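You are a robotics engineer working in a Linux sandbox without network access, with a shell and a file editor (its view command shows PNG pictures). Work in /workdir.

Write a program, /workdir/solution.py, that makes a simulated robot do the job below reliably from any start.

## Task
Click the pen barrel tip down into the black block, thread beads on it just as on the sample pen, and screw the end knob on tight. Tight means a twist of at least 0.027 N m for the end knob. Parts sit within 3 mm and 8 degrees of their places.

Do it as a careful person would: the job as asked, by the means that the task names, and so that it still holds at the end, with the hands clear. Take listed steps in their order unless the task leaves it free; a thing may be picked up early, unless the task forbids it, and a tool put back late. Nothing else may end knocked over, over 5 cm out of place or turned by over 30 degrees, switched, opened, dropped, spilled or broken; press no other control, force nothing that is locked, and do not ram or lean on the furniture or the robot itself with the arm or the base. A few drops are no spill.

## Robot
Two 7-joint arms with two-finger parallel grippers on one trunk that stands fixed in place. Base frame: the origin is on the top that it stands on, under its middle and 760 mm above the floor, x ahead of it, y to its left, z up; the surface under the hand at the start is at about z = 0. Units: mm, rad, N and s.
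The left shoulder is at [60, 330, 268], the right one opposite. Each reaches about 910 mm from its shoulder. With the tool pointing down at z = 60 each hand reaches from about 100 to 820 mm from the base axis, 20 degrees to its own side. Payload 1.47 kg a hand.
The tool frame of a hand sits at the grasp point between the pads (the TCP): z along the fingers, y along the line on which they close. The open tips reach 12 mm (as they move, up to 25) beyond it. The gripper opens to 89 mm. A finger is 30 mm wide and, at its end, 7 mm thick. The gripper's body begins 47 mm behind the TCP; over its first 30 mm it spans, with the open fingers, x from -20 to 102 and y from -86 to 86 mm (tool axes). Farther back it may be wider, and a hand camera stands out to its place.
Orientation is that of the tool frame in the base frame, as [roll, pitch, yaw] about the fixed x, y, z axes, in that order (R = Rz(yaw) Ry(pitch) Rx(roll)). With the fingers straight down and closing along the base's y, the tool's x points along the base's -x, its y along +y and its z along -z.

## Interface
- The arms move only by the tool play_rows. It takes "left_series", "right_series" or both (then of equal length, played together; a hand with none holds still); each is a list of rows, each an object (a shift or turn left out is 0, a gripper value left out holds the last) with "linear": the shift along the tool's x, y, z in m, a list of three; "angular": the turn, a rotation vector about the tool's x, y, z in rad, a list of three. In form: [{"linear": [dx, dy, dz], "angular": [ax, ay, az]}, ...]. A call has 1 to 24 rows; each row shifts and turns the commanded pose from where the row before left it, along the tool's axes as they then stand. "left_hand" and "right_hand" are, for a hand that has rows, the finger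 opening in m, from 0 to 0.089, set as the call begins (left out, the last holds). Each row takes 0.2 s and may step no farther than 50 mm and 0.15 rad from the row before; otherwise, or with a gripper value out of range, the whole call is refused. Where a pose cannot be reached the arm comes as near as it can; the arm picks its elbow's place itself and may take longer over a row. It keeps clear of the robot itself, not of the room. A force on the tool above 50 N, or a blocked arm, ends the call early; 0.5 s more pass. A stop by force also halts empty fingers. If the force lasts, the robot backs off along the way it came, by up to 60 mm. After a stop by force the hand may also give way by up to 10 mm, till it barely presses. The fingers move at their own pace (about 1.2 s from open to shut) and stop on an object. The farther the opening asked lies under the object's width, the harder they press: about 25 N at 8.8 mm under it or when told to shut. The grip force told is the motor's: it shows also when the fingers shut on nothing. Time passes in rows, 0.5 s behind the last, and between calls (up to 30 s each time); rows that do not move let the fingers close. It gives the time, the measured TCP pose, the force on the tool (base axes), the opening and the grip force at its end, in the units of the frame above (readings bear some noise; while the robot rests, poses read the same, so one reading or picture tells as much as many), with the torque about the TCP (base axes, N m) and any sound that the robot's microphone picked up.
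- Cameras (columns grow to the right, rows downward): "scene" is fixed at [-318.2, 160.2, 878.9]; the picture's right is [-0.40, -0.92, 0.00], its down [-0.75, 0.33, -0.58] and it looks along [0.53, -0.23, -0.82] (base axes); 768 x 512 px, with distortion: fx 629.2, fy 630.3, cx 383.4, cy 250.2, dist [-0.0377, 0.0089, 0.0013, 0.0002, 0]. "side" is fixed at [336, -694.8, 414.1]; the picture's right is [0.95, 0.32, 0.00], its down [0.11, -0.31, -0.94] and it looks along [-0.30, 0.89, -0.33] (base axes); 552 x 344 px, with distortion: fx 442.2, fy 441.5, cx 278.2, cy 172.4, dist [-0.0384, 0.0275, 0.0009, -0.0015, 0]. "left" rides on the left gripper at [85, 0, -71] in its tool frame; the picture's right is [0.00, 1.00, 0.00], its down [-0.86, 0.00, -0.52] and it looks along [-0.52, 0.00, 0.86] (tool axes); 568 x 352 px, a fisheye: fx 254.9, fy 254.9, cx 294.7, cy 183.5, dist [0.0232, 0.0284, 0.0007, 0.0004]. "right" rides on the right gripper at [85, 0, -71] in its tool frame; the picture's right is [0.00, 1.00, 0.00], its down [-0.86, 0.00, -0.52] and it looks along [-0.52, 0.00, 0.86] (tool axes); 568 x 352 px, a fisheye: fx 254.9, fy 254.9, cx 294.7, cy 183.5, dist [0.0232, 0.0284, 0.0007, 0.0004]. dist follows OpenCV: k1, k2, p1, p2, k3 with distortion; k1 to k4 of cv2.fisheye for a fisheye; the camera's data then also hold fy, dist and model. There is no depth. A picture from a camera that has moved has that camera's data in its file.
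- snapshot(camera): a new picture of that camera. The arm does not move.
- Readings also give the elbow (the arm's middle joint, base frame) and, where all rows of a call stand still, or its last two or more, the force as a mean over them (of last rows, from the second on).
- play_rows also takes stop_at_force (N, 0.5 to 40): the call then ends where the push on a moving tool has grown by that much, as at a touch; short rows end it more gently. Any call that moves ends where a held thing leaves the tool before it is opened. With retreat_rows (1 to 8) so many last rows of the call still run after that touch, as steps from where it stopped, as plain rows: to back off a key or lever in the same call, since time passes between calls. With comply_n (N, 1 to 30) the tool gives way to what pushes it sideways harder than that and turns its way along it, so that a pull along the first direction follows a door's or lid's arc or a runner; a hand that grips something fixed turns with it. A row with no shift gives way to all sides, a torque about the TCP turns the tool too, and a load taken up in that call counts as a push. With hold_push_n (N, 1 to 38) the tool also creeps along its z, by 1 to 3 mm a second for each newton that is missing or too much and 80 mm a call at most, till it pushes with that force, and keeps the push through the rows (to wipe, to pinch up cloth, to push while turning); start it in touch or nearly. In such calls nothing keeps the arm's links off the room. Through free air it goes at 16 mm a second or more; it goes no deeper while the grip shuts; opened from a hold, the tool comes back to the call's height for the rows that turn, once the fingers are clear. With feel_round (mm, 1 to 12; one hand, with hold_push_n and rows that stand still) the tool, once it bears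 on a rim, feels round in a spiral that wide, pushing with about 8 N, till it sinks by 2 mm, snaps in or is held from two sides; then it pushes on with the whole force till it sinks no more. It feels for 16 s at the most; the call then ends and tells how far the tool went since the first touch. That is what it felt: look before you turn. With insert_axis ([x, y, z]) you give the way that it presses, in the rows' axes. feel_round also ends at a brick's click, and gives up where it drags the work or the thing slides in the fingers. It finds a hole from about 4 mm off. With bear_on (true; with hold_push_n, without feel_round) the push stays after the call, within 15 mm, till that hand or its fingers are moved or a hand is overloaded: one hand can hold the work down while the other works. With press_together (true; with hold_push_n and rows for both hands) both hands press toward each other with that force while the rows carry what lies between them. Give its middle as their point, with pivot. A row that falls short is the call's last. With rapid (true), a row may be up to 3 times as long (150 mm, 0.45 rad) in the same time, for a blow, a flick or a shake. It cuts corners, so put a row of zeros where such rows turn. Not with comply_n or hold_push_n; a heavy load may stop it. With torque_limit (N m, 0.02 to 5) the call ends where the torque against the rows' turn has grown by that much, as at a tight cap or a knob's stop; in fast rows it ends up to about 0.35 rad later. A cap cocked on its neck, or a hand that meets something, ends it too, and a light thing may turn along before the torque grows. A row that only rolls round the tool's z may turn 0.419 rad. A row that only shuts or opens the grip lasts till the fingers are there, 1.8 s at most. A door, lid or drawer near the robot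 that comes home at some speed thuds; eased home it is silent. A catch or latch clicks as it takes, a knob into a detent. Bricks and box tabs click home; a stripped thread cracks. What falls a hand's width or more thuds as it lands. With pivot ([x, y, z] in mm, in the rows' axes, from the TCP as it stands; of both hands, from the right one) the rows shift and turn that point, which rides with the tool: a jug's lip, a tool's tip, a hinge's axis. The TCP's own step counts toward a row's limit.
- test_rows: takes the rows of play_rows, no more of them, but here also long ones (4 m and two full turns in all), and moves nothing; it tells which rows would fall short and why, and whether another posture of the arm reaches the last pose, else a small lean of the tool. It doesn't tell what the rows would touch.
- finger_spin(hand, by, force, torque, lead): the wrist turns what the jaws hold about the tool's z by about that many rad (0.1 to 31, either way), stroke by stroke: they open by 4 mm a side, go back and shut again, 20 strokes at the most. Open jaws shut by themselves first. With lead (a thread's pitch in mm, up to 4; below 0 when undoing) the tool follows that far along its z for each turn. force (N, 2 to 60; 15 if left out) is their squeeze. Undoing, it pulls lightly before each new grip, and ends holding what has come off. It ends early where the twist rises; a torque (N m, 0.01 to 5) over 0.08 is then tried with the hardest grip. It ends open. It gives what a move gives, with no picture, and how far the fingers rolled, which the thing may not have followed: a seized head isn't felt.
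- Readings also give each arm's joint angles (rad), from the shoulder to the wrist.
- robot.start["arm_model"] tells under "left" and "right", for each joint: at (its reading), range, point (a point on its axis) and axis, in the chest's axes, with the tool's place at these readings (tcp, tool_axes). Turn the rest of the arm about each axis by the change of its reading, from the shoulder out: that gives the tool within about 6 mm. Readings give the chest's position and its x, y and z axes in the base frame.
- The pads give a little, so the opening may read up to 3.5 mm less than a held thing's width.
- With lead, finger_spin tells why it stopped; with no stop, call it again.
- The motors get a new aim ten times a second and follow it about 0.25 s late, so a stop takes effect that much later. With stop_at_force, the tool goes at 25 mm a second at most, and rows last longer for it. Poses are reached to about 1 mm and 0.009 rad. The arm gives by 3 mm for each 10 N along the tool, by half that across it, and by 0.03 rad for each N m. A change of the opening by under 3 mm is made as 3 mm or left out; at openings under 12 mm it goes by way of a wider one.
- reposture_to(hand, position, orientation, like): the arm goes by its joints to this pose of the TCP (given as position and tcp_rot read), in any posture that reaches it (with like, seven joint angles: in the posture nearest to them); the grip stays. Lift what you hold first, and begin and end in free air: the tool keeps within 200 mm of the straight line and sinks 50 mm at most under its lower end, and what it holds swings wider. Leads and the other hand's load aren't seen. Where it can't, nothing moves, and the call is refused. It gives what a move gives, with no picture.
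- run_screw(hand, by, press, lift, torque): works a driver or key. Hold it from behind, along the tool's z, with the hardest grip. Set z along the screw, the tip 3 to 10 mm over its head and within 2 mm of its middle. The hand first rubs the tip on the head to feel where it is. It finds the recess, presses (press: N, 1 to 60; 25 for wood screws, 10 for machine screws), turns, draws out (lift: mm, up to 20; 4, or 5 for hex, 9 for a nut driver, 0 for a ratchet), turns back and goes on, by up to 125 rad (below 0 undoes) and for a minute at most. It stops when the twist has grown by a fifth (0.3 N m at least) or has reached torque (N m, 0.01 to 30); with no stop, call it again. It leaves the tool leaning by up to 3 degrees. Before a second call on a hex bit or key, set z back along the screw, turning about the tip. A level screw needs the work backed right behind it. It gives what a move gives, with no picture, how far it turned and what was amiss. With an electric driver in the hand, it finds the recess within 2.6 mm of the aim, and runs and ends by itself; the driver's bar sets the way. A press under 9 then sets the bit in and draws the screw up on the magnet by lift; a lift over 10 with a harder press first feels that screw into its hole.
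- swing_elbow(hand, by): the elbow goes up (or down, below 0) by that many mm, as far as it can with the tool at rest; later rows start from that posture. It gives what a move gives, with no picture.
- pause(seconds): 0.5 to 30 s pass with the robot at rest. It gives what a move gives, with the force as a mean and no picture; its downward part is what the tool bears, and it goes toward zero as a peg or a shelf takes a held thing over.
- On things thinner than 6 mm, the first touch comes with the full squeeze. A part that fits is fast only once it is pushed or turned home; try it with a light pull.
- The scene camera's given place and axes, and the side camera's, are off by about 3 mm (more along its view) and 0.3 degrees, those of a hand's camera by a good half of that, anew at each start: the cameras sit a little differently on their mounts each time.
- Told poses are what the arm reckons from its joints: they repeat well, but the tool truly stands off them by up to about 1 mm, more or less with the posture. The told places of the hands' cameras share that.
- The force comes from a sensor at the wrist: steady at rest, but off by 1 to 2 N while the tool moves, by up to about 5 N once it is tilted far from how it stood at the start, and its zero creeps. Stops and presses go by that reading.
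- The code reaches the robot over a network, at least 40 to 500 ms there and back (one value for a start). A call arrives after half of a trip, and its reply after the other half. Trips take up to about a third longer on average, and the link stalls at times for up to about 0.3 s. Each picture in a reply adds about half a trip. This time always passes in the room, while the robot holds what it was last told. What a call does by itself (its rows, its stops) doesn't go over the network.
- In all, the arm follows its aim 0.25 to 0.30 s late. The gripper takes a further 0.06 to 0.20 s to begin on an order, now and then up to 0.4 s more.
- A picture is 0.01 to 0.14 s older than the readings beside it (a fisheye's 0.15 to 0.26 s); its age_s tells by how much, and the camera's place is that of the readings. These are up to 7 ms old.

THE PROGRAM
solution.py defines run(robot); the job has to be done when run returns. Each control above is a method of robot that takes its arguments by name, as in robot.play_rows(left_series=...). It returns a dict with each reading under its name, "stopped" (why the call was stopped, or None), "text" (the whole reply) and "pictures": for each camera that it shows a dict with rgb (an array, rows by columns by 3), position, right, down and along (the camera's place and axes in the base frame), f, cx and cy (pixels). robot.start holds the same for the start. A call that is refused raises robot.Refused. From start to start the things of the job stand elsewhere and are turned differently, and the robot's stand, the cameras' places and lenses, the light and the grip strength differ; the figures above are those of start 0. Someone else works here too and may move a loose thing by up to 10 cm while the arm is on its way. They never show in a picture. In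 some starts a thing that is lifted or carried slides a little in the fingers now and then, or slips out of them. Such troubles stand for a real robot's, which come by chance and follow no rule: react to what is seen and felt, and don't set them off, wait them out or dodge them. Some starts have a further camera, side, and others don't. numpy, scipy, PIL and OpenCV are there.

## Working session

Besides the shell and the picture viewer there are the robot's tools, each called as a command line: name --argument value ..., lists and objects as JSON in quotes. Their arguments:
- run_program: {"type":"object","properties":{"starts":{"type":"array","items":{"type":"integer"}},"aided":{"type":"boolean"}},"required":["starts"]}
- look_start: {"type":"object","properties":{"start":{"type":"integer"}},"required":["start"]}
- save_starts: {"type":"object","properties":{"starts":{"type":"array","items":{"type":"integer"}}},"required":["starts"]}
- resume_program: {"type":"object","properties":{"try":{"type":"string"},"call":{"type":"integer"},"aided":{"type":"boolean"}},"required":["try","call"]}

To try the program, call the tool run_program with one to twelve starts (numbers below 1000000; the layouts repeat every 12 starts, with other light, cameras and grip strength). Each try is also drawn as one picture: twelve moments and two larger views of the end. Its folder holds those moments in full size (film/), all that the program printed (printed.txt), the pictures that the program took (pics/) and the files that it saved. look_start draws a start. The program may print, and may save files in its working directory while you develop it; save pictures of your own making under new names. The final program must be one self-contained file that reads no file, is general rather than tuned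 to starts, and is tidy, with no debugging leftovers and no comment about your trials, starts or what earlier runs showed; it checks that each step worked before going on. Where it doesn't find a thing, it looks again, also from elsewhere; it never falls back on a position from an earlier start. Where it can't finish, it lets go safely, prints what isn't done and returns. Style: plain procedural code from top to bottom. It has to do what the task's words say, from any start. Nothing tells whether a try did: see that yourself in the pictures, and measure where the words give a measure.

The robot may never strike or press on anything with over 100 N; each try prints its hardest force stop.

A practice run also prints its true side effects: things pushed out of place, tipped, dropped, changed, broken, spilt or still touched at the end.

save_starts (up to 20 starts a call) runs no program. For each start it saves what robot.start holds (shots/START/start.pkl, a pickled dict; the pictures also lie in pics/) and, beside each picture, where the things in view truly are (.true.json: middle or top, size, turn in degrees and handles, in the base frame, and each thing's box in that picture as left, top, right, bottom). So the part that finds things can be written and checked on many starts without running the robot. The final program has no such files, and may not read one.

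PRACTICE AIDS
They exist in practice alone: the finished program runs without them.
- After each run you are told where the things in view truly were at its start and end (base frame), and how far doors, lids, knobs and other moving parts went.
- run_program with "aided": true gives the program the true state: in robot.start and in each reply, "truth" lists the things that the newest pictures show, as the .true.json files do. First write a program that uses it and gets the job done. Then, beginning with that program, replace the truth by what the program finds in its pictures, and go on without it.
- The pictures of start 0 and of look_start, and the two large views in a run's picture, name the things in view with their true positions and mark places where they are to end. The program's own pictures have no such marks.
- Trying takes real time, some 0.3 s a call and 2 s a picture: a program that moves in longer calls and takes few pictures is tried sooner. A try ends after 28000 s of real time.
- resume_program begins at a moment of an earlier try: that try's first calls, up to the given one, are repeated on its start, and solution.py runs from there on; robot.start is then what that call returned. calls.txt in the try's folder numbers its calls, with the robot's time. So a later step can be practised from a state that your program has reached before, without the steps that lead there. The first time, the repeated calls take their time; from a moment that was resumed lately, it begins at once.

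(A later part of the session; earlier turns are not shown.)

```bash
cd /workdir && wc -l src/*.py dev/*.py && cat mk.sh lg.sh && cat src/a_head.py src/b_kin.py src/c_move.py
```

```text
    19 src/a_head.py
   145 src/b_kin.py
   272 src/c_move.py
    76 src/d_see.py
    17 src/e_mount.py
    93 src/f_parts.py
   133 src/g_things.py
    19 src/h_rod.py
    49 src/i_read.py
    52 src/j_barrel.py
    85 src/k_loose.py
   130 src/l_look.py
   149 src/m_seat.py
   202 src/n_pick.py
   212 src/o_thread.py
    35 dev/base.py
    40 dev/data.py
    25 dev/dbg.py
    27 dev/e1.py
    19 dev/e10.py
    44 dev/e2.py
    44 dev/e3.py
    34 dev/e4.py
    40 dev/e5.py
    91 dev/e6.py
   169 dev/e7.py
    26 dev/e8.py
   116 dev/e9.py
    38 dev/hook.py
    46 dev/kin0.py
    27 dev/lib.py
    13 dev/ov.py
    34 dev/p1.py
    19 dev/p2.py
     5 dev/p3.py
     6 dev/s1.py
    28 dev/s2.py
    70 dev/s3.py
  2649 total
#!/bin/bash
cd /workdir; cat src/*.py "$@" > solution.py; python3 -m py_compile solution.py
#!/bin/bash
# lg.sh run-number [pattern]
for d in /workdir/runs/$1_start*; do echo "== $d"; grep -v ' shot \| go [a-z]* score\|   want\|   extra' $d/log.txt | grep -E "${2:-.}" | cut -c1-${3:-200}; done
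"""Assemble a beaded pen: seat the barrel in the block, thread the beads as on the sample, screw the knob on.

Lengths are in mm and in the base frame unless a name says otherwise; azimuths and leans are in degrees.
"""
import cv2
import numpy as np
from scipy import ndimage
from scipy.optimize import linear_sum_assignment
from scipy.spatial.transform import Rotation

UP = np.array([0.0, 0.0, 1.0])
OTHER = {"left": "right", "right": "left"}
SIDE = {"left": 1.0, "right": -1.0}


class Trouble(Exception):
    """A step cannot be done."""


# ---------------------------------------------------------------- arm geometry

# Joint places of the right arm stretched straight up, from its shoulder; the left arm is its mirror image.
JOINTS = np.array([[0, 0, 0], [0, 0, 0], [0, 0, 293], [52.5, 0, 293],
                   [-25, 0, 635.5], [-25, 0, 635.5], [-101, 0, 732.5]])
TCP_STRETCHED = np.array([-101, 0, 882.3])
JOINT_LOW = np.array([-3.054, -2.024, -3.054, -0.052, -3.054, -1.658, -3.054])
JOINT_HIGH = np.array([3.054, 2.059, 3.054, 3.159, 3.054, 3.106, 3.054])
TIP = 25.0  # how far the nearly shut fingers reach past the TCP

# Balls that cover the links: link, x, y, z, radius.
LINK_BALLS = np.array([
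    [1, 0, 0, -110, 44], [1, 0, -10, -60, 45], [1, 0, -22, 0, 46],
    [2, 0, 25, 0, 47], [2, 0, 76, 0, 48], [2, 0, 78, 55, 48], [2, 0, 76, 108, 48], [2, 0, 38, 108, 47],
    [2, 0, 0, 108, 48], [2, 0, 0, 150, 47],
    [3, 0, 0, 190, 47], [3, 12, 5, 240, 47], [3, 52.5, 15, 293, 46],
    [4, 52.5, -30, 293, 44], [4, 52.5, -72, 293, 42], [4, 25, -72, 335, 42], [4, -10, -68, 380, 42],
    [4, -25, -30, 400, 42], [4, -25, 0, 410, 42], [4, -25, 0, 450, 40],
    [5, -25, 0, 490, 40], [5, -25, -20, 525, 40], [5, -25, -55, 560, 36], [5, -25, -68, 600, 34],
    [5, -25, -62, 635.5, 38],
    [6, -25, -15, 635.5, 40], [6, -25, 12, 635.5, 38], [6, -63, 0, 630, 42], [6, -101, 0, 625, 40],
    [6, -65, 0, 665, 38], [6, -101, 0, 665, 39], [6, -101, 0, 700, 39]])
# Balls that cover the gripper and its camera, in the tool frame: x, y, z, radius.
HAND_BALLS = np.array(
    [[0, 0, -160, 39], [0, 47, -163, 10], [0, -47, -163, 10], [0, 16, -125, 37], [0, -16, -125, 37],
     [2, 20, -95, 33], [2, -20, -95, 33], [5, 26, -64, 28], [5, -26, -64, 28], [5, 0, -64, 27],
     [-40, 0, -88, 21], [-40, 0, -104, 21], [93, 0, -78, 21], [70, 0, -98, 10], [52, 0, -110, 10]], float)


def hand_balls(gap):
    """The gripper's balls with the fingers at this opening."""
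    half = gap / 2
    back = 12 * (gap / 89) ** 2
    knuckle = 50 + 0.3 * gap
    one = [[0, knuckle, -42, 9], [0, half + 26, -25, 11], [0, half + 10, -25, 14]]
    one += [[x, half + 7, z - back, 8] for x in (-8, 8) for z in (-4, 7)]
    one += [[x, half + 3.5, TIP - 4 - back, 4.5] for x in (-11, 0, 11)]
    one = np.array(one, float)
    return np.vstack([HAND_BALLS, one, one * [1, -1, 1, 1]])


def link_frames(hand, q):
    """Rotation and shift of each link against the stretched arm, for joint angles of shape (..., 7)."""
    q = np.asarray(q, float)
    rot = np.broadcast_to(np.eye(3), q.shape[:-1] + (3, 3))
    shift = np.broadcast_to([60, 330 * SIDE[hand], 268.0], q.shape[:-1] + (3,))
    rots, shifts = [rot], [shift]
    for i in range(7):
        c, s = np.cos(q[..., i]), np.sin(q[..., i])
        turn = np.zeros(rot.shape)
        if i % 2 == 0:
            s = -SIDE[hand] * s
            turn[..., 0, 0], turn[..., 0, 1], turn[..., 1, 0], turn[..., 1, 1], turn[..., 2, 2] = c, -s, s, c, 1
        else:
            turn[..., 0, 0], turn[..., 0, 2], turn[..., 2, 0], turn[..., 2, 2], turn[..., 1, 1] = c, s, -s, c, 1
        new = rot @ turn
        shift = shift + (rot - new) @ JOINTS[i]
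        rot = new
        rots.append(rot)
        shifts.append(shift)
    return np.stack(rots, -3), np.stack(shifts, -2)


def tool_pose(hand, q):
    rots, shifts = link_frames(hand, q)
    return rots[..., 7, :, :] @ TCP_STRETCHED + shifts[..., 7, :], rots[..., 7, :, :] * [-1, -1, 1]


def solve_joints(hand, q, place, axes, rounds=25):
    """The joint angles nearest to q that give a tool pose, as the arm itself picks them, and the miss in mm."""
    q = np.array(q, float)
    spin = np.array([[0, 0, -SIDE[hand]] if i % 2 == 0 else [0, 1, 0] for i in range(7)])
    for _ in range(rounds + 1):
        rots, shifts = link_frames(hand, q)
        at = rots[..., 7, :, :] @ TCP_STRETCHED + shifts[..., 7, :]
        twist = axes @ np.swapaxes(rots[..., 7, :, :] * [-1, -1, 1], -1, -2)
        turn = Rotation.from_matrix(twist.reshape(-1, 3, 3)).as_rotvec().reshape(at.shape)
        error = np.concatenate([(place - at) / 300, turn], -1)
        miss = 300 * np.linalg.norm(error, axis=-1)
        if miss.max() < 0.05:
            break
        axis = np.einsum("...jab,jb->...ja", rots[..., :7, :, :], spin)
        point = np.einsum("...jab,jb->...ja", rots[..., :7, :, :], JOINTS) + shifts[..., :7, :]
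        columns = np.concatenate([np.cross(axis, at[..., None, :] - point) / 300, axis], -1)
        gram = np.swapaxes(columns, -1, -2) @ columns + 1e-4 * np.eye(6)
        step = (columns @ np.linalg.solve(gram, error[..., None]))[..., 0]
        q += step / np.maximum(1, np.abs(step).max(-1, keepdims=True) / 0.3)
    return q, miss


def arm_balls(hand, q, gap, load=None):
    """Centres and radii of the balls of an arm, its gripper and what it holds."""
    rots, shifts = link_frames(hand, q)
    link = LINK_BALLS[:, 0].astype(int)
    local = LINK_BALLS[:, 1:4] * [1, -SIDE[hand], 1]
    arm = np.einsum("...nab,nb->...na", rots[..., link, :, :], local) + shifts[..., link, :]
    tool = hand_balls(gap) if load is None else np.vstack([hand_balls(gap), load])
    held = np.einsum("...ab,nb->...na", rots[..., 7, :, :], tool[:, :3] * [-1, -1, 1] + TCP_STRETCHED)
    return np.concatenate([arm, held + shifts[..., 7:, :]], -2), np.concatenate([LINK_BALLS[:, 4], tool[:, 3]])


def post_distance(points, at, radius, top):
    """Distance from points to an upright cylinder that stands on the table."""
    out = np.hypot(points[..., 0] - at[0], points[..., 1] - at[1]) - radius
    over = points[..., 2] - top
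    return np.hypot(np.maximum(out, 0), np.maximum(over, 0)) + np.minimum(np.maximum(out, over), 0)


def box_distance(points, middle, half, yaw=0.0):
    d = np.abs((points - middle) @ about_z(yaw)) - half
    return np.linalg.norm(np.maximum(d, 0), axis=-1) + np.minimum(d.max(-1), 0)


def trunk_distance(points):
    """Distance from points to the mast, with its plate and foot, and to the feet of the arms."""
    lean = np.array([-0.235, 0, 0.972])
    d = points - [0, 0, 112]
    pole = np.linalg.norm(d - np.maximum(d @ lean, 0)[..., None] * lean, axis=-1) - 22
    parts = [pole, box_distance(points, [-20, 0, 102], [92, 28, 11]), post_distance(points, (0, 0), 51, 52),
             post_distance(points, (0, 0), 42, 92)]
    for y in (330, -330):
        parts.append(post_distance(points, (60, y), np.interp(points[..., 2], [10, 155], [63, 45]), 155))
        parts.append(box_distance(points, [0, y, 25], [40, 30, 25]))
    return np.min(parts, 0)


def about_z(degrees):
    return Rotation.from_euler("z", degrees, degrees=True).as_matrix()


def heading(degrees):
    return np.array([np.cos(np.radians(degrees)), np.sin(np.radians(degrees)), 0.0])


def azimuth(v):
    return np.degrees(np.arctan2(v[1], v[0]))


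def tool_axes(toward, lean=0.0):
    """Fingers down, the camera's side toward an azimuth, the hand leaning over to that side."""
    c, s = np.cos(np.radians(lean)), np.sin(np.radians(lean))
    x, z = heading(toward) * c - UP * s, -heading(toward) * s - UP * c
    return np.stack([x, np.cross(z, x), z], 1)


# ---------------------------------------------------------------- planning and moving

NOW = {}    # the newest readings
ROOM = {}   # name: (middle, half sizes, yaw) of the things that the arms keep clear of
LOAD = {}   # hand: balls of what it holds, in the tool frame
TAKEN = {}  # hand: the way down by which it took what it holds
SLIPS = []  # the places where a thing left a hand by itself
PARK = np.array([-1.57, 0.1, 1.0, 1.7, 0, 1.4, 1.5])  # a posture out of the other arm's way


def note(reply):
    NOW.update({key: value for key, value in reply.items() if key != "pictures"})
    for hand in list(LOAD):
        if gap(hand) < 3 or "left the tool" in (reply.get("stopped") or ""):
            del LOAD[hand]
            SLIPS.append(pose(hand)[0] * [1, 1, 0])
            log('SLIP', pose(hand)[0], reply.get("stopped"))  #DEV
    return reply


def pose(hand):
    return np.array(NOW[hand + "_position"], float), Rotation.from_euler("xyz", NOW[hand + "_tcp_rot"]).as_matrix()


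def joints(hand):
    return np.array(NOW[hand + "_joint angles"], float)


def gap(hand):
    return NOW[hand + "_finger_gap"]


def force(hand):
    return np.array(NOW[hand + "_force"], float)


def clearance(hand, q, opening, spare=(), other=None):
    """The least room that an arm has in postures q, with less asked of the fingers; they may touch things named in spare."""
    points, radii = arm_balls(hand, q, opening, LOAD.get(hand))
    link = np.concatenate([LINK_BALLS[:, 0], np.full(len(radii) - len(LINK_BALLS), 7)])
    slim = np.arange(len(radii)) >= len(LINK_BALLS) + len(HAND_BALLS)
    room = np.where(link >= 3, trunk_distance(points) - radii + 8 * slim, 999)
    room = np.minimum(room, np.where(slim, 999, points[..., 2] - radii - np.where(link < 7, 60, 15)))
    clutter = np.maximum(np.abs(points[..., 1]) - 420, points[..., 0] - 640) > 0
    room = np.minimum(room, np.where(clutter, points[..., 2] - radii - 280, 999))
    for name, box in ROOM.items():
        room = np.minimum(room, box_distance(points, *box) - radii + 5 * (link == 7) + (999 if name in spare else 8) * slim)
    least = room.min(-1)
    if other is None:
        other = (joints(OTHER[hand]), gap(OTHER[hand]))
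    far_points, far_radii = arm_balls(OTHER[hand], *other, LOAD.get(OTHER[hand]))
    far_points, far_radii = far_points.astype(np.float32), far_radii.astype(np.float32)
    outer = points[..., link >= 3, :].astype(np.float32)
    apart = (outer ** 2).sum(-1)[..., None] + (far_points ** 2).sum(-1) - 2 * outer @ far_points.T
    apart = (np.sqrt(np.maximum(apart, 0)) - far_radii).min(-1) - radii[link >= 3]
    own = np.linalg.norm(points[..., link >= 6, None, :] - points[..., None, link <= 2, :], axis=-1)
    own = (own - radii[link <= 2]).min(-1) - radii[link >= 6]
    return np.minimum(least, np.minimum(apart.min(-1) - 10, own.min(-1)))


def joint_room(q):
    return np.minimum(q - JOINT_LOW, JOINT_HIGH - q).min(-1)


def first_guesses(hand, place, axes):
    """Rough postures for a tool pose, with the elbow swung various ways."""
    wrist = place - 247 * axes[:, 2] - [60, 330 * SIDE[hand], 268]
    face = -SIDE[hand] * np.arctan2(wrist[1], wrist[0])
    guesses = [[face + swing, bend, roll, 1.9, 0, 1.2, 0] for swing, bend, roll in
               [(0, 0.2, 0), (-0.6, 0.4, 0.7), (-1.1, 0.7, 1.3), (-1.6, 0.5, 1.8), (0.6, 0.4, -0.7),
                (0.6, -0.5, -0.5), (-0.6, -0.5, 0.5), (-1.4, -0.4, 1.4), (-2.2, 0.3, 2.2)]]
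    guesses = np.array(guesses, float)
    _, now = tool_pose(hand, guesses)
    level = Rotation.from_matrix(np.swapaxes(now, 1, 2) @ axes).as_quat()
    spin = 2 * np.arctan2(level[:, 2], level[:, 3])
    guesses[:, 6] = (-SIDE[hand] * spin + np.pi) % (2 * np.pi) - np.pi
    return guesses


def plan(hand, ways, opening, spare=(), enough=30.0, other=None):
    """Rate ways (lists of tool poses), each from several postures. Gives (score, way's index, first posture), best first."""
    if not ways:
        return []
    q = np.concatenate([first_guesses(hand, *way[0]) for way in ways])
    which = np.repeat(np.arange(len(ways)), len(q) // len(ways))
    places = np.array([[p for p, _ in way] for way in ways], float)[which]
    axes = np.array([[a for _, a in way] for way in ways])[which]
    q, miss = solve_joints(hand, q, places[:, 0], axes[:, 0], 40)
    q = (q + np.pi) % (2 * np.pi) - np.pi
    keep = (miss < 1) & (joint_room(q) > 0.1)
    if not keep.any():
        return []
    q, which, places, axes = q[keep], which[keep], places[keep], axes[keep]
    first = q.copy()
    score = np.minimum(clearance(hand, q, opening, spare, other), enough)
    slack = joint_room(q)
    for k in range(1, places.shape[1]):
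        turn = Rotation.from_matrix(np.swapaxes(axes[:, k - 1], 1, 2) @ axes[:, k]).as_rotvec()
        shift = places[:, k] - places[:, k - 1]
        count = int(max(np.linalg.norm(shift, axis=1).max() / 30, np.linalg.norm(turn, axis=1).max() / 0.15)) + 1
        for part in np.arange(1, count + 1) / count:
            q, miss = solve_joints(hand, q, places[:, k - 1] + part * shift,
                                   axes[:, k - 1] @ Rotation.from_rotvec(part * turn).as_matrix(), 3)
            score = np.minimum(score, clearance(hand, q, opening, spare, other) - miss)
            slack = np.minimum(slack, joint_room(q))
    score -= 200 * np.maximum(0.2 - slack, 0) + np.abs(q - first).max(1) + 0.5 * np.abs(first - joints(hand)).max(1)
    return [(score[i], which[i], first[i]) for i in np.argsort(-score)]


def rows_between(start, end, step=40.0, turn=0.14):
    (p0, a0), (p1, a1) = start, end
    spin = Rotation.from_matrix(a0.T @ a1).as_rotvec()
    count = int(max(np.linalg.norm(p1 - p0) / step, np.linalg.norm(spin) / turn)) + 1
    return [{"linear": ((p1 - p0) @ a0 @ Rotation.from_rotvec(spin * k / count).as_matrix() / count / 1000).tolist(),
             "angular": (spin / count).tolist()} for k in range(count)]


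def play(robot, hand, rows, opening=None, **more):
    """Play rows on one hand; gives the reason for an early end, or None."""
    if opening is not None:
        more[hand + "_hand"] = opening / 1000
    for k in range(0, len(rows), 24):
        reply = note(robot.play_rows(**{hand + "_series": rows[k:k + 24]}, **more))
        if reply["stopped"]:
            return reply["stopped"]
    return None


def move(robot, hand, place, axes=None, step=40.0, **more):
    """Move the tool along a straight line."""
    start = pose(hand)
    end = (np.asarray(place, float), start[1] if axes is None else axes)
    return play(robot, hand, rows_between(start, end, step), **more)


def shift(robot, hand, by, **more):
    return move(robot, hand, pose(hand)[0] + by, **more)


def settle(robot, hand, place, axes, **more):
    """Come down to a pose in two legs: the arm ignores very short moves, so the second leg takes out the first's miss."""
    return move(robot, hand, place + 3 * UP, axes, **more) or move(robot, hand, place, axes, **more)


def set_fingers(robot, hand, opening):
    play(robot, hand, [{}], opening)


def reposture(robot, hand, goal, depth=0):
    """Go straight by the joints, in legs short enough that the tool swings little."""
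    start = joints(hand)
    places, axes = tool_pose(hand, np.linspace(start, goal, 9))
    swing = np.linalg.norm(places - np.linspace(places[0], places[-1], 9), axis=1).max()
    if swing < 120 and places[:, 2].min() > min(places[0, 2], places[-1, 2]) - 30:
        try:
            return note(robot.reposture_to(hand=hand, position=places[-1].tolist(), like=list(map(float, goal)),
                                           orientation=Rotation.from_matrix(axes[-1]).as_euler("xyz").tolist()))["stopped"]
        except robot.Refused:
            pass
    if depth == 3:
        return "no way"
    return reposture(robot, hand, (start + goal) / 2, depth + 1) or reposture(robot, hand, goal, depth + 1)


def leg_room(hand, start, end, lowest):
    """Postures along a straight leg by the joints, and the room in each; the tool is to stay about as high as lowest."""
    q = np.linspace(start, end, int(np.abs(end - start).max() / 0.07) + 2)
    return q, np.min([clearance(hand, q, gap(hand)), 30 + tool_pose(hand, q)[0][:, 2] - lowest, 500 * joint_room(q)], 0)


def detour(hand, start, goal, wanted, lowest):
    """A route through random postures, grown from both its ends till they meet and then cut short; or None."""
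    chance = np.random.default_rng(0)
    trees = [[[start]], [[goal]]]
    for k in range(400):
        target = (start + goal) / 2 + chance.normal(0, 0.3 + k / 400, 7)
        for routes in (trees[k % 2], trees[1 - k % 2]):
            route = min(routes, key=lambda route: np.linalg.norm(route[-1] - target))
            q, room = leg_room(hand, route[-1], target, lowest)
            free = np.cumprod(room[1:] >= wanted).sum()
            target = q[free]
            routes.append(route + [target])
        if free == len(q) - 1:
            stops, route = trees[0][-1][1:] + trees[1][-1][-2::-1], [start]
            while stops:
                clear = [i for i, stop in enumerate(stops) if leg_room(hand, route[-1], stop, lowest)[1].min() >= wanted]
                route.append(stops[max(clear, default=0)])
                stops = stops[max(clear, default=0) + 1:]
            return route
    return None


def travel(robot, hand, goal):
    """Take the arm to a posture, by a detour if the direct way is not clear. Gives the reason for an early end, or None."""
    start, goal = joints(hand), np.asarray(goal, float)
    between = np.linspace(start, goal, 4)
    places, axes = tool_pose(hand, between)
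    lowest = min(places[0, 2], places[-1, 2], 200)
    wanted = min(24, leg_room(hand, start, goal, lowest)[1][[0, -1]].min() - 1)
    line = np.linspace(places[0], places[-1], 4)[1:3]
    route, most = None, -np.inf
    for out in (None, [0, 0, 0], [0, 0, 60], [70, 0, 40], [140, 0, 60], [70, 0, 130], [220, 0, 100]):
        stops = [start, *(solve_joints(hand, between[1:3], line + out, axes[1:3])[0] if out else []), goal]
        room = min(leg_room(hand, *leg, lowest)[1].min() for leg in zip(stops, stops[1:]))
        if room > most:
            route, most = stops, room
        if room >= wanted:
            break
    if most < min(wanted, 14):
        route = detour(hand, start, goal, min(wanted, 14), lowest) or detour(hand, start, goal, min(wanted, 7), lowest)
        log('detour', hand, most, wanted, route and len(route))  #DEV
    if not route:
        return "no way"
    for stop in route[1:]:
        stopped = reposture(robot, hand, stop)
        if stopped:
            log('travel stopped', stopped)  #DEV
            return stopped
    return None


def arrived(hand, place, axes, within=3.0):
    at, now = pose(hand)
    return np.linalg.norm(at - place) < within and Rotation.from_matrix(now.T @ axes).magnitude() < 0.04


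def in_reach(robot, hand, way):
    """Whether the arm, which keeps a margin of its own from the robot's body, would follow a way from where it stands."""
    stops = [pose(hand), *way[1:]]
    rows = [row for start, end in zip(stops, stops[1:]) for row in rows_between(start, end)]
    text = robot.test_rows(**{hand + "_series": rows})["text"]
    if "fall short" in text: log('unreachable', text[:150])  #DEV
    return "fall short" not in text


def go(robot, hand, ways, spare=(), least=12.0, tested=False):
    """Take a hand to the start of the best of some ways, and give that way; None if there is none."""
    failed, barred = 0, []
    for score, which, posture in plan(hand, ways, gap(hand), spare):
        if score < least or failed == 4:
            break
        if which in barred:
            continue
        if not travel(robot, hand, posture) and arrived(hand, *ways[which][0], within=10):
            log('go', hand, 'score %.0f az %.0f' % (score, azimuth(ways[which][0][1][:, 0])))  #DEV
            if score < 17: log('tight', score, least)  #DEV
            if not tested or in_reach(robot, hand, ways[which]):
                return ways[which]
            barred.append(which)
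        failed += 1
    return None


def park(robot, hand):
    if np.abs(joints(hand) - PARK).max() > 0.1 and travel(robot, hand, PARK):
        raise Trouble(f"the {hand} arm cannot get out of the way")


def touch_down(robot, hand, most, push=2.0):
    """Go down slowly until the hand meets something, and tell whether it did."""
    return shift(robot, hand, -most * UP, step=1.2, stop_at_force=push) is not None


def open_fingers(robot, hand, opening):
    LOAD.pop(hand, None)
    set_fingers(robot, hand, opening)


def holds(hand):
    return hand in LOAD
```

```bash
cd /workdir && cat src/d_see.py src/e_mount.py src/f_parts.py src/g_things.py
```

```text
# ---------------------------------------------------------------- pictures

MOUNT = {}  # hand: place and axes of its camera in the tool frame


def make_view(picture, place, axes, mount, opening=89.0):
    """A hand camera's picture, in Lab colours, with the camera's pose."""
    rgb = np.asarray(picture["rgb"], np.float32) / 255
    return {"lab": cv2.cvtColor(rgb, cv2.COLOR_RGB2Lab), "eye": place + axes @ mount[0], "axes": axes @ mount[1],
            "focus": np.array([picture["f"], picture["fy"]]), "middle": np.array([picture["cx"], picture["cy"]]),
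            "dist": picture["dist"], "gap": opening}


def project(view, points):
    d = (points - view["eye"]) @ view["axes"]
    out = np.maximum(np.hypot(d[..., 0], d[..., 1]), 1e-9)
    angle = np.arctan2(out, d[..., 2])
    return d[..., :2] * (angle * np.polyval([*view["dist"][::-1], 1], angle ** 2) / out)[..., None] * view["focus"] + view["middle"]


def colours(view, pixels):
    """Lab colours at pixel places of any shape."""
    flat = np.asarray(pixels, np.float32).reshape(-1, 2)
    padded = np.pad(flat, ((0, -len(flat) % 1024), (0, 0))).reshape(-1, 1024, 2)
    found = cv2.remap(view["lab"], padded, None, cv2.INTER_LINEAR, borderMode=cv2.BORDER_REPLICATE)
    return found.reshape(-1, 3)[:len(flat)].reshape(np.shape(pixels)[:-1] + (3,))


def unit(v):
    return v / np.maximum(np.linalg.norm(v, axis=-1, keepdims=True), 1e-9)


def signed_root(values):
    return np.sign(values) * np.sqrt(np.abs(values))


def changes(view, points, along, reach=1.0):
    """How the colour changes across an outline (from its right to its left) and along it, at each of its points."""
    at = project(view, points)
    step = reach * unit(project(view, points + 0.05 * along) - at)
    return [colours(view, at + d) - colours(view, at - d) for d in (step[..., ::-1] * [1, -1], step)]


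def edge(view, points, along, reach=1.0):
    """How plainly an edge of any colour follows an outline."""
    across, lengthwise = (np.sqrt(np.linalg.norm(c, axis=-1)) for c in changes(view, points, along, reach))
    return (across - lengthwise).mean(-1)


def dark_edge(view, points, along, reach=1.0):
    """How plainly an outline has something dark to its right."""
    return signed_root(changes(view, points, along, reach)[0][..., 0]).mean(-1)


def lines(segments, spacing):
    """Points along straight segments, and their directions."""
    points, along = [], []
    for a, b in np.asarray(segments, float):
        length = np.linalg.norm(b - a)
        count = max(int(length / spacing), 1)
        points.append(a + np.outer((np.arange(count) + 0.5) / count, b - a))
        along.append(np.tile((b - a) / length, (count, 1)))
    return np.concatenate(points), np.concatenate(along)


def search(rate, start, span, step, rounds=3):
    """The best values within span of start, by ever finer grids, and their rating; rate takes rows of values."""
    best, span, step = (np.array(v, float) for v in np.broadcast_arrays(start, span, step))
    for _ in range(rounds + 1):
        ranges = [b + d * np.arange(-round(s / d), round(s / d) + 1) for b, s, d in zip(best, span, step)]
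        tries = np.stack(np.meshgrid(*ranges, indexing="ij"), -1).reshape(-1, len(best))
        ratings = np.concatenate([rate(tries[k:k + 1500]) for k in range(0, len(tries), 1500)])
        best, span, step = tries[ratings.argmax()], np.minimum(span, step), step / 2
    return best, ratings.max()


# The outline of one wide open finger as its hand's camera sees it, in the tool frame.
FINGER_OUTLINE = np.array([
    [[15, 46.4, 10.7], [15, 52.0, 10.6]], [[15, 52.0, 11.3], [15, 52.2, -5.1]], [[10, 56.8, -1.5], [10, 56.9, -24.7]],
    [[-13.1, 44.4, 10.3], [13.5, 44.4, 10.4]], [[-14.1, 44.4, -24.2], [-14.1, 44.4, 8.7]],
    [[8, 65.3, -35.4], [8, 73.5, -43.6]]])


def find_mount(picture, place, axes):
    """Where a hand's camera truly sits, from the outline of the open fingers in its picture; and how clear that is."""
    told = (np.array(picture["position"]) - place) @ axes
    turn = Rotation.from_matrix(axes.T @ np.array([picture[k] for k in ("right", "down", "along")]).T).as_matrix()
    view = make_view(picture, np.zeros(3), np.eye(3), (told, turn))
    points, along = lines(np.concatenate([FINGER_OUTLINE, FINGER_OUTLINE[:, ::-1] * [1, -1, 1]]), 1.5)
    offset, rating = search(lambda offsets: dark_edge(view, points - offsets[:, None], along), np.zeros(3), 7, 1, 4)
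    return (told + offset, turn), rating


# ---------------------------------------------------------------- seeing the small parts

# Radius and height of rings round each part, from its lower to its upper face.
PROFILE = {"round": np.array([[5.4, -5.5], [6.6, -4], [7.4, -2], [7.7, 0], [7.4, 2], [6.6, 4], [5.4, 5.5]]),
           "spacer": np.array([[5.5, -2.75], [6.4, -1.2], [6.4, 1.2], [5.5, 2.75]]),
           "knob": np.array([[6.3, -6.5], [6.3, 4], [4.3, 6.5]])}
HALF = {kind: rings[-1, 1] for kind, rings in PROFILE.items()}
WIDTH = {kind: 2 * rings[:, 0].max() for kind, rings in PROFILE.items()}
BORE = 2.35
MAT_TOP = 6.0
WORST_MISFIT = 3.0


def circle(radius, axis, count=24):
    """Points of a circle about an axis, and its directions; seen from the axis' end, the inside is to the right."""
    u = unit(np.cross(axis, [0.48, 0.6, 0.64]))
    angles = np.linspace(0, 2 * np.pi, count, endpoint=False)[:, None]
    out = np.cos(angles) * u + np.sin(angles) * np.cross(u, axis)
    return radius * out, np.cross(out, axis)


def silhouette(kind, axis, to_eye, count=36):
    """The outline of a part about its middle, seen from a direction."""
    out, _ = circle(1, to_eye, 90)
    rise = out @ axis
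    level = out - np.outer(rise, axis)
    radius, height = PROFILE[kind].T
    ring = np.argmax(np.outer(np.linalg.norm(level, axis=1), radius) + np.outer(rise, height), 1)
    corners = unit(level) * radius[ring, None] + np.outer(height[ring], axis)
    corners = np.vstack([corners, corners[:1]])
    steps = np.diff(corners, axis=0)
    run = np.r_[0, np.cumsum(np.linalg.norm(steps - np.outer(steps @ to_eye, to_eye), axis=1))]
    points = np.stack([np.interp(np.arange(count) * run[-1] / count, run, corners[:, k]) for k in range(3)], 1)
    return points, unit(np.roll(points, -1, 0) - np.roll(points, 1, 0))


def part_rating(view, kind, middles, axis):
    """How plainly a part's outline, the rim of its near face and its bore show, for parts at these middles."""
    to_eye = unit(view["eye"] - middles.mean(0))
    upper = axis @ to_eye > 0
    points, along = silhouette(kind, axis, to_eye)
    outline = edge(view, middles[:, None] + points, along)
    radius, height = PROFILE[kind][-1 if upper else 0]
    faces = middles[:, None] + height * axis
    points, along = circle(1, axis)
    rim = edge(view, faces + points * radius, along)
    bore = rim if kind == "knob" and upper else edge(view, faces + points * BORE, along)
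    return (2 * outline + rim + bore) / 4


def fit_part(views, kind, guess, span, axis=UP, plane=np.eye(3)[:2]):
    """The middle of a part within span of a guess, in the plane of two directions; and how plainly it shows."""
    step = min(np.linalg.norm(view["eye"] - guess) / view["focus"][0] for view in views)
    offset, rating = search(lambda offsets: np.mean([part_rating(view, kind, guess + offsets @ plane, axis) for view in views], 0),
                            [0, 0], span, step)
    return guess + offset @ plane, rating


def rest_height(kind, axis):
    """How high the middle of a part lies over its floor."""
    radius, height = PROFILE[kind].T
    return np.max(radius * np.hypot(axis[0], axis[1]) - height * axis[2])


def tilted(tilt, toward):
    return np.sin(np.radians(tilt)) * heading(toward) + np.cos(np.radians(tilt)) * UP


def tint(lab):
    """A colour in terms that change little with the strength of the light."""
    lab = np.median(np.reshape(lab, (-1, 3)), 0)
    return np.array([20 * np.log(lab[0] + 16), *(100 * lab[1:] / (lab[0] + 16))])


def part_tint(views, middle):
    found = []
    for view in views:
        to_eye = unit(view["eye"] - middle)
        found.append(colours(view, project(view, middle + np.vstack([circle(r, to_eye, 16)[0] for r in (3, 4, 5)]))))
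    return tint(found)


def roundness(view, points):
    """How plainly edges run round each place of a level 1 mm grid, at the distance of a part's outline."""
    lab = colours(view, project(view, points))
    slope = np.gradient(lab, axis=0) + 1j * np.gradient(lab, axis=1)
    grain = (slope ** 2).sum(-1) / ((np.abs(slope) ** 2).sum(-1) + 1) ** 0.75
    offsets = np.arange(-9, 10)[:, None] + 1j * np.arange(-9, 10)
    ring = (np.abs(offsets) > 1) & (np.abs(offsets) < 8.5)
    kernel = ring * offsets ** 2 / np.maximum(np.abs(offsets), 1) ** 2 / ring.sum()
    return cv2.filter2D(grain.real, -1, kernel.real) + cv2.filter2D(grain.imag, -1, kernel.imag)


# ---------------------------------------------------------------- seeing the sample, the block and the barrel

BLOCK_HALF, BLOCK_TOP = 35.0, 48.0
MAT_HALF = np.array([83.0, 63.0, 3.0])
SHOULDER, STACK_TOP, ROD_TOP = 97.5, 175.5, 181.0  # heights on a pen that stands in its holder


def lattice(xs, ys, z):
    """Points of a level grid, indexed by x and y."""
    return np.stack(np.meshgrid(xs, ys, [z], indexing="ij"), -1)[:, :, 0].astype(float)


def in_sight(view, points):
    """Whether points fall into the part of the picture that the gripper leaves free."""
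    u, v = np.moveaxis(project(view, points) - view["middle"], -1, 0)
    rows, columns = view["lab"].shape[:2]
    between = np.abs(u) < (view["gap"] / 2 - 3) * 1.75
    beside = np.abs(u) > view["gap"] * 1.3 + 35
    free = (v < 18) | (between & (v < 140)) | (beside & (v < 85))
    return free & (v > 4 - view["middle"][1]) & (np.abs(u + view["middle"][0] - columns / 2) < columns / 2 - 4) & (np.hypot(u, v) < 280)


def peaks(ratings, size, count):
    """Indices of the highest local maxima."""
    tops = np.argwhere(ratings == ndimage.maximum_filter(ratings, size))
    return [tuple(i) for i in tops[np.argsort(-ratings[tuple(tops.T)])][:count]]


def upright_pen_rating(views, feet, top):
    """How much a column over each foot stands out, and in the same colours, in the views that show it."""
    points = feet[:, None] + np.outer(np.linspace(55, top - 2, 24), UP)
    middles, contrasts = [], []
    for view in views:
        across = unit(np.cross(points - view["eye"], UP))
        left, a, b, right = (colours(view, project(view, points + across * d)) for d in (-11, -3.5, 3.5, 11))
        middles.append((a + b) / 2)
        contrasts.append(np.sqrt(np.minimum(np.linalg.norm(a - left, axis=-1), np.linalg.norm(b - right, axis=-1))))
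    sights = [in_sight(view, points) for view in views]
    pairs = [(np.minimum(contrasts[i], contrasts[k]) - 0.5 * np.sqrt(np.linalg.norm(middles[i] - middles[k], axis=-1)),
              sights[i] & sights[k]) for i in range(len(views)) for k in range(i)]
    return (sum(rating * both for rating, both in pairs) / np.maximum(sum(both for _, both in pairs), 1)).mean(-1)


def find_upright_pen(views, top, apart_from=(0, 0, 0)):
    """The foot of an upright pen that is thick up to a height, and how plainly it shows."""
    feet = lattice(np.arange(-20, 400, 4), np.arange(-280, 280, 4), 0).reshape(-1, 3)
    feet = feet[(trunk_distance(feet + 100 * UP) > 30) & (np.linalg.norm(feet - apart_from, axis=1) > 50)]
    ratings = np.concatenate([upright_pen_rating(views, feet[k:k + 2000], top) for k in range(0, len(feet), 2000)])
    foot = feet[ratings.argmax()]
    offset, rating = search(lambda x: upright_pen_rating(views, foot + x @ np.eye(3)[:2], top), [0, 0], 4, 1, 1)
    return foot + [*offset, 0], rating


def placed(points, poses):
    """Points turned about z and shifted, for rows of x, y, z and yaw."""
    turns = Rotation.from_euler("z", poses[:, 3:], degrees=True).as_matrix()
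    return np.einsum("nab,mb->nma", turns, points) + poses[:, None, :3]


def rectangle(half):
    """The sides of a level rectangle, clockwise."""
    corners = np.array([[1, 1, 0], [1, -1, 0], [-1, -1, 0], [-1, 1, 0], [1, 1, 0]]) * half
    return list(zip(corners, corners[1:]))


def hole_contrast(view, middles):
    points, along = circle(6.5, UP)
    return dark_edge(view, middles[:, None] + points, along, 1.5)


def fit_block(views, guess, span):
    """The middle of the block's top and its yaw, and how plainly the dark square and its hole show."""
    points, along = lines(rectangle([BLOCK_HALF, BLOCK_HALF, 0]), 8)

    def rate(poses):
        outline, turned = placed(points, poses), placed(along, poses * [0, 0, 0, 1])
        square = np.mean([dark_edge(view, outline, turned, 1.5) for view in views], 0)
        hole = np.mean([hole_contrast(view, poses[:, :3]) for view in views], 0)
        return square + np.maximum(np.minimum(hole, 2 * square), 0)

    best, rating = search(rate, [*guess[:2], BLOCK_TOP, 0], [span, span, 0, 45], [2, 2, 1, 5])
    return best[:3], best[3], rating


def hole_corner(view, top, yaw):
    """The azimuth of a corner of the six-sided hole, which points at one of the block's sides."""
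    angles = np.arange(0, 360, 5)
    rim = top + np.multiply.outer(np.arange(5.5, 8.1, 0.5), [heading(yaw + angle) for angle in angles])
    light = colours(view, project(view, rim))[..., 0].mean(0)
    return yaw if light @ np.cos(np.radians(6 * angles)) < 0 else yaw + 90


def find_block(views):
    points = lattice(np.arange(0, 380, 2), np.arange(-280, 280, 2), BLOCK_TOP)
    out = 2 * np.hypot(*np.mgrid[-15:16, -15:16])
    hole, top = out <= 4, (out >= 10) & (out <= 30)
    guesses = []
    for view in views:
        light = np.log(colours(view, project(view, points))[..., 0] + 8)
        inner, mean = (cv2.filter2D(light, -1, k / k.sum()) for k in (hole, top))
        spread = np.sqrt(np.maximum(cv2.filter2D(light ** 2, -1, top / top.sum()) - mean ** 2, 0))
        ratings = mean - inner - 2 * spread - np.maximum(mean - 4, 0)
        guesses += [points[i] for i in peaks(ratings - 9 * (~in_sight(view, points) | (trunk_distance(points) < 25)), 15, 3)]
    fits = [fit_block([view for view in views if in_sight(view, guess)] or views, guess, 4) for guess in guesses]
    return max(fits, key=lambda fit: fit[2])


def fit_mat(views, guess, span):
    """The middle of the bead board's top and its yaw, as x, y, z, yaw; and how plainly its grey felt ends at its outline."""
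    points, along = lines(rectangle(MAT_HALF - 2), 10)

    def rate(poses):
        outline, turned = placed(points, poses), placed(along, poses * [0, 0, 0, 1])
        steps = [signed_root(changes(view, outline, turned, 2)[0][..., 2]) for view in views]
        sights = [in_sight(view, outline) for view in views]
        return (np.sum(np.multiply(steps, sights), 0) / np.maximum(np.sum(sights, 0), 1)).mean(-1)

    return search(rate, guess, span, [4, 4, 1, 5])


def find_mat(views):
    points = lattice(np.arange(-150, 380, 4), np.arange(-330, 330, 4), MAT_TOP)
    grey = seen = 0
    for view in views:
        lab, sight = colours(view, project(view, points)), in_sight(view, points)
        even = np.linalg.norm(np.gradient(lab, axis=(0, 1)), axis=(0, -1)) < 6
        grey += sight * even * (np.hypot(lab[..., 1], lab[..., 2]) < 0.27 * (lab[..., 0] + 16)) * (lab[..., 0] > 33)
        seen += sight
    share = (grey / np.maximum(seen, 1)) ** 2 * (trunk_distance(points) > 0)
    fits = [fit_mat(views, [*points[i], 0], [16, 16, 0, 90]) for i in peaks(ndimage.gaussian_filter(share, 10), 15, 3)]
    return max(fits, key=lambda fit: fit[1])
```

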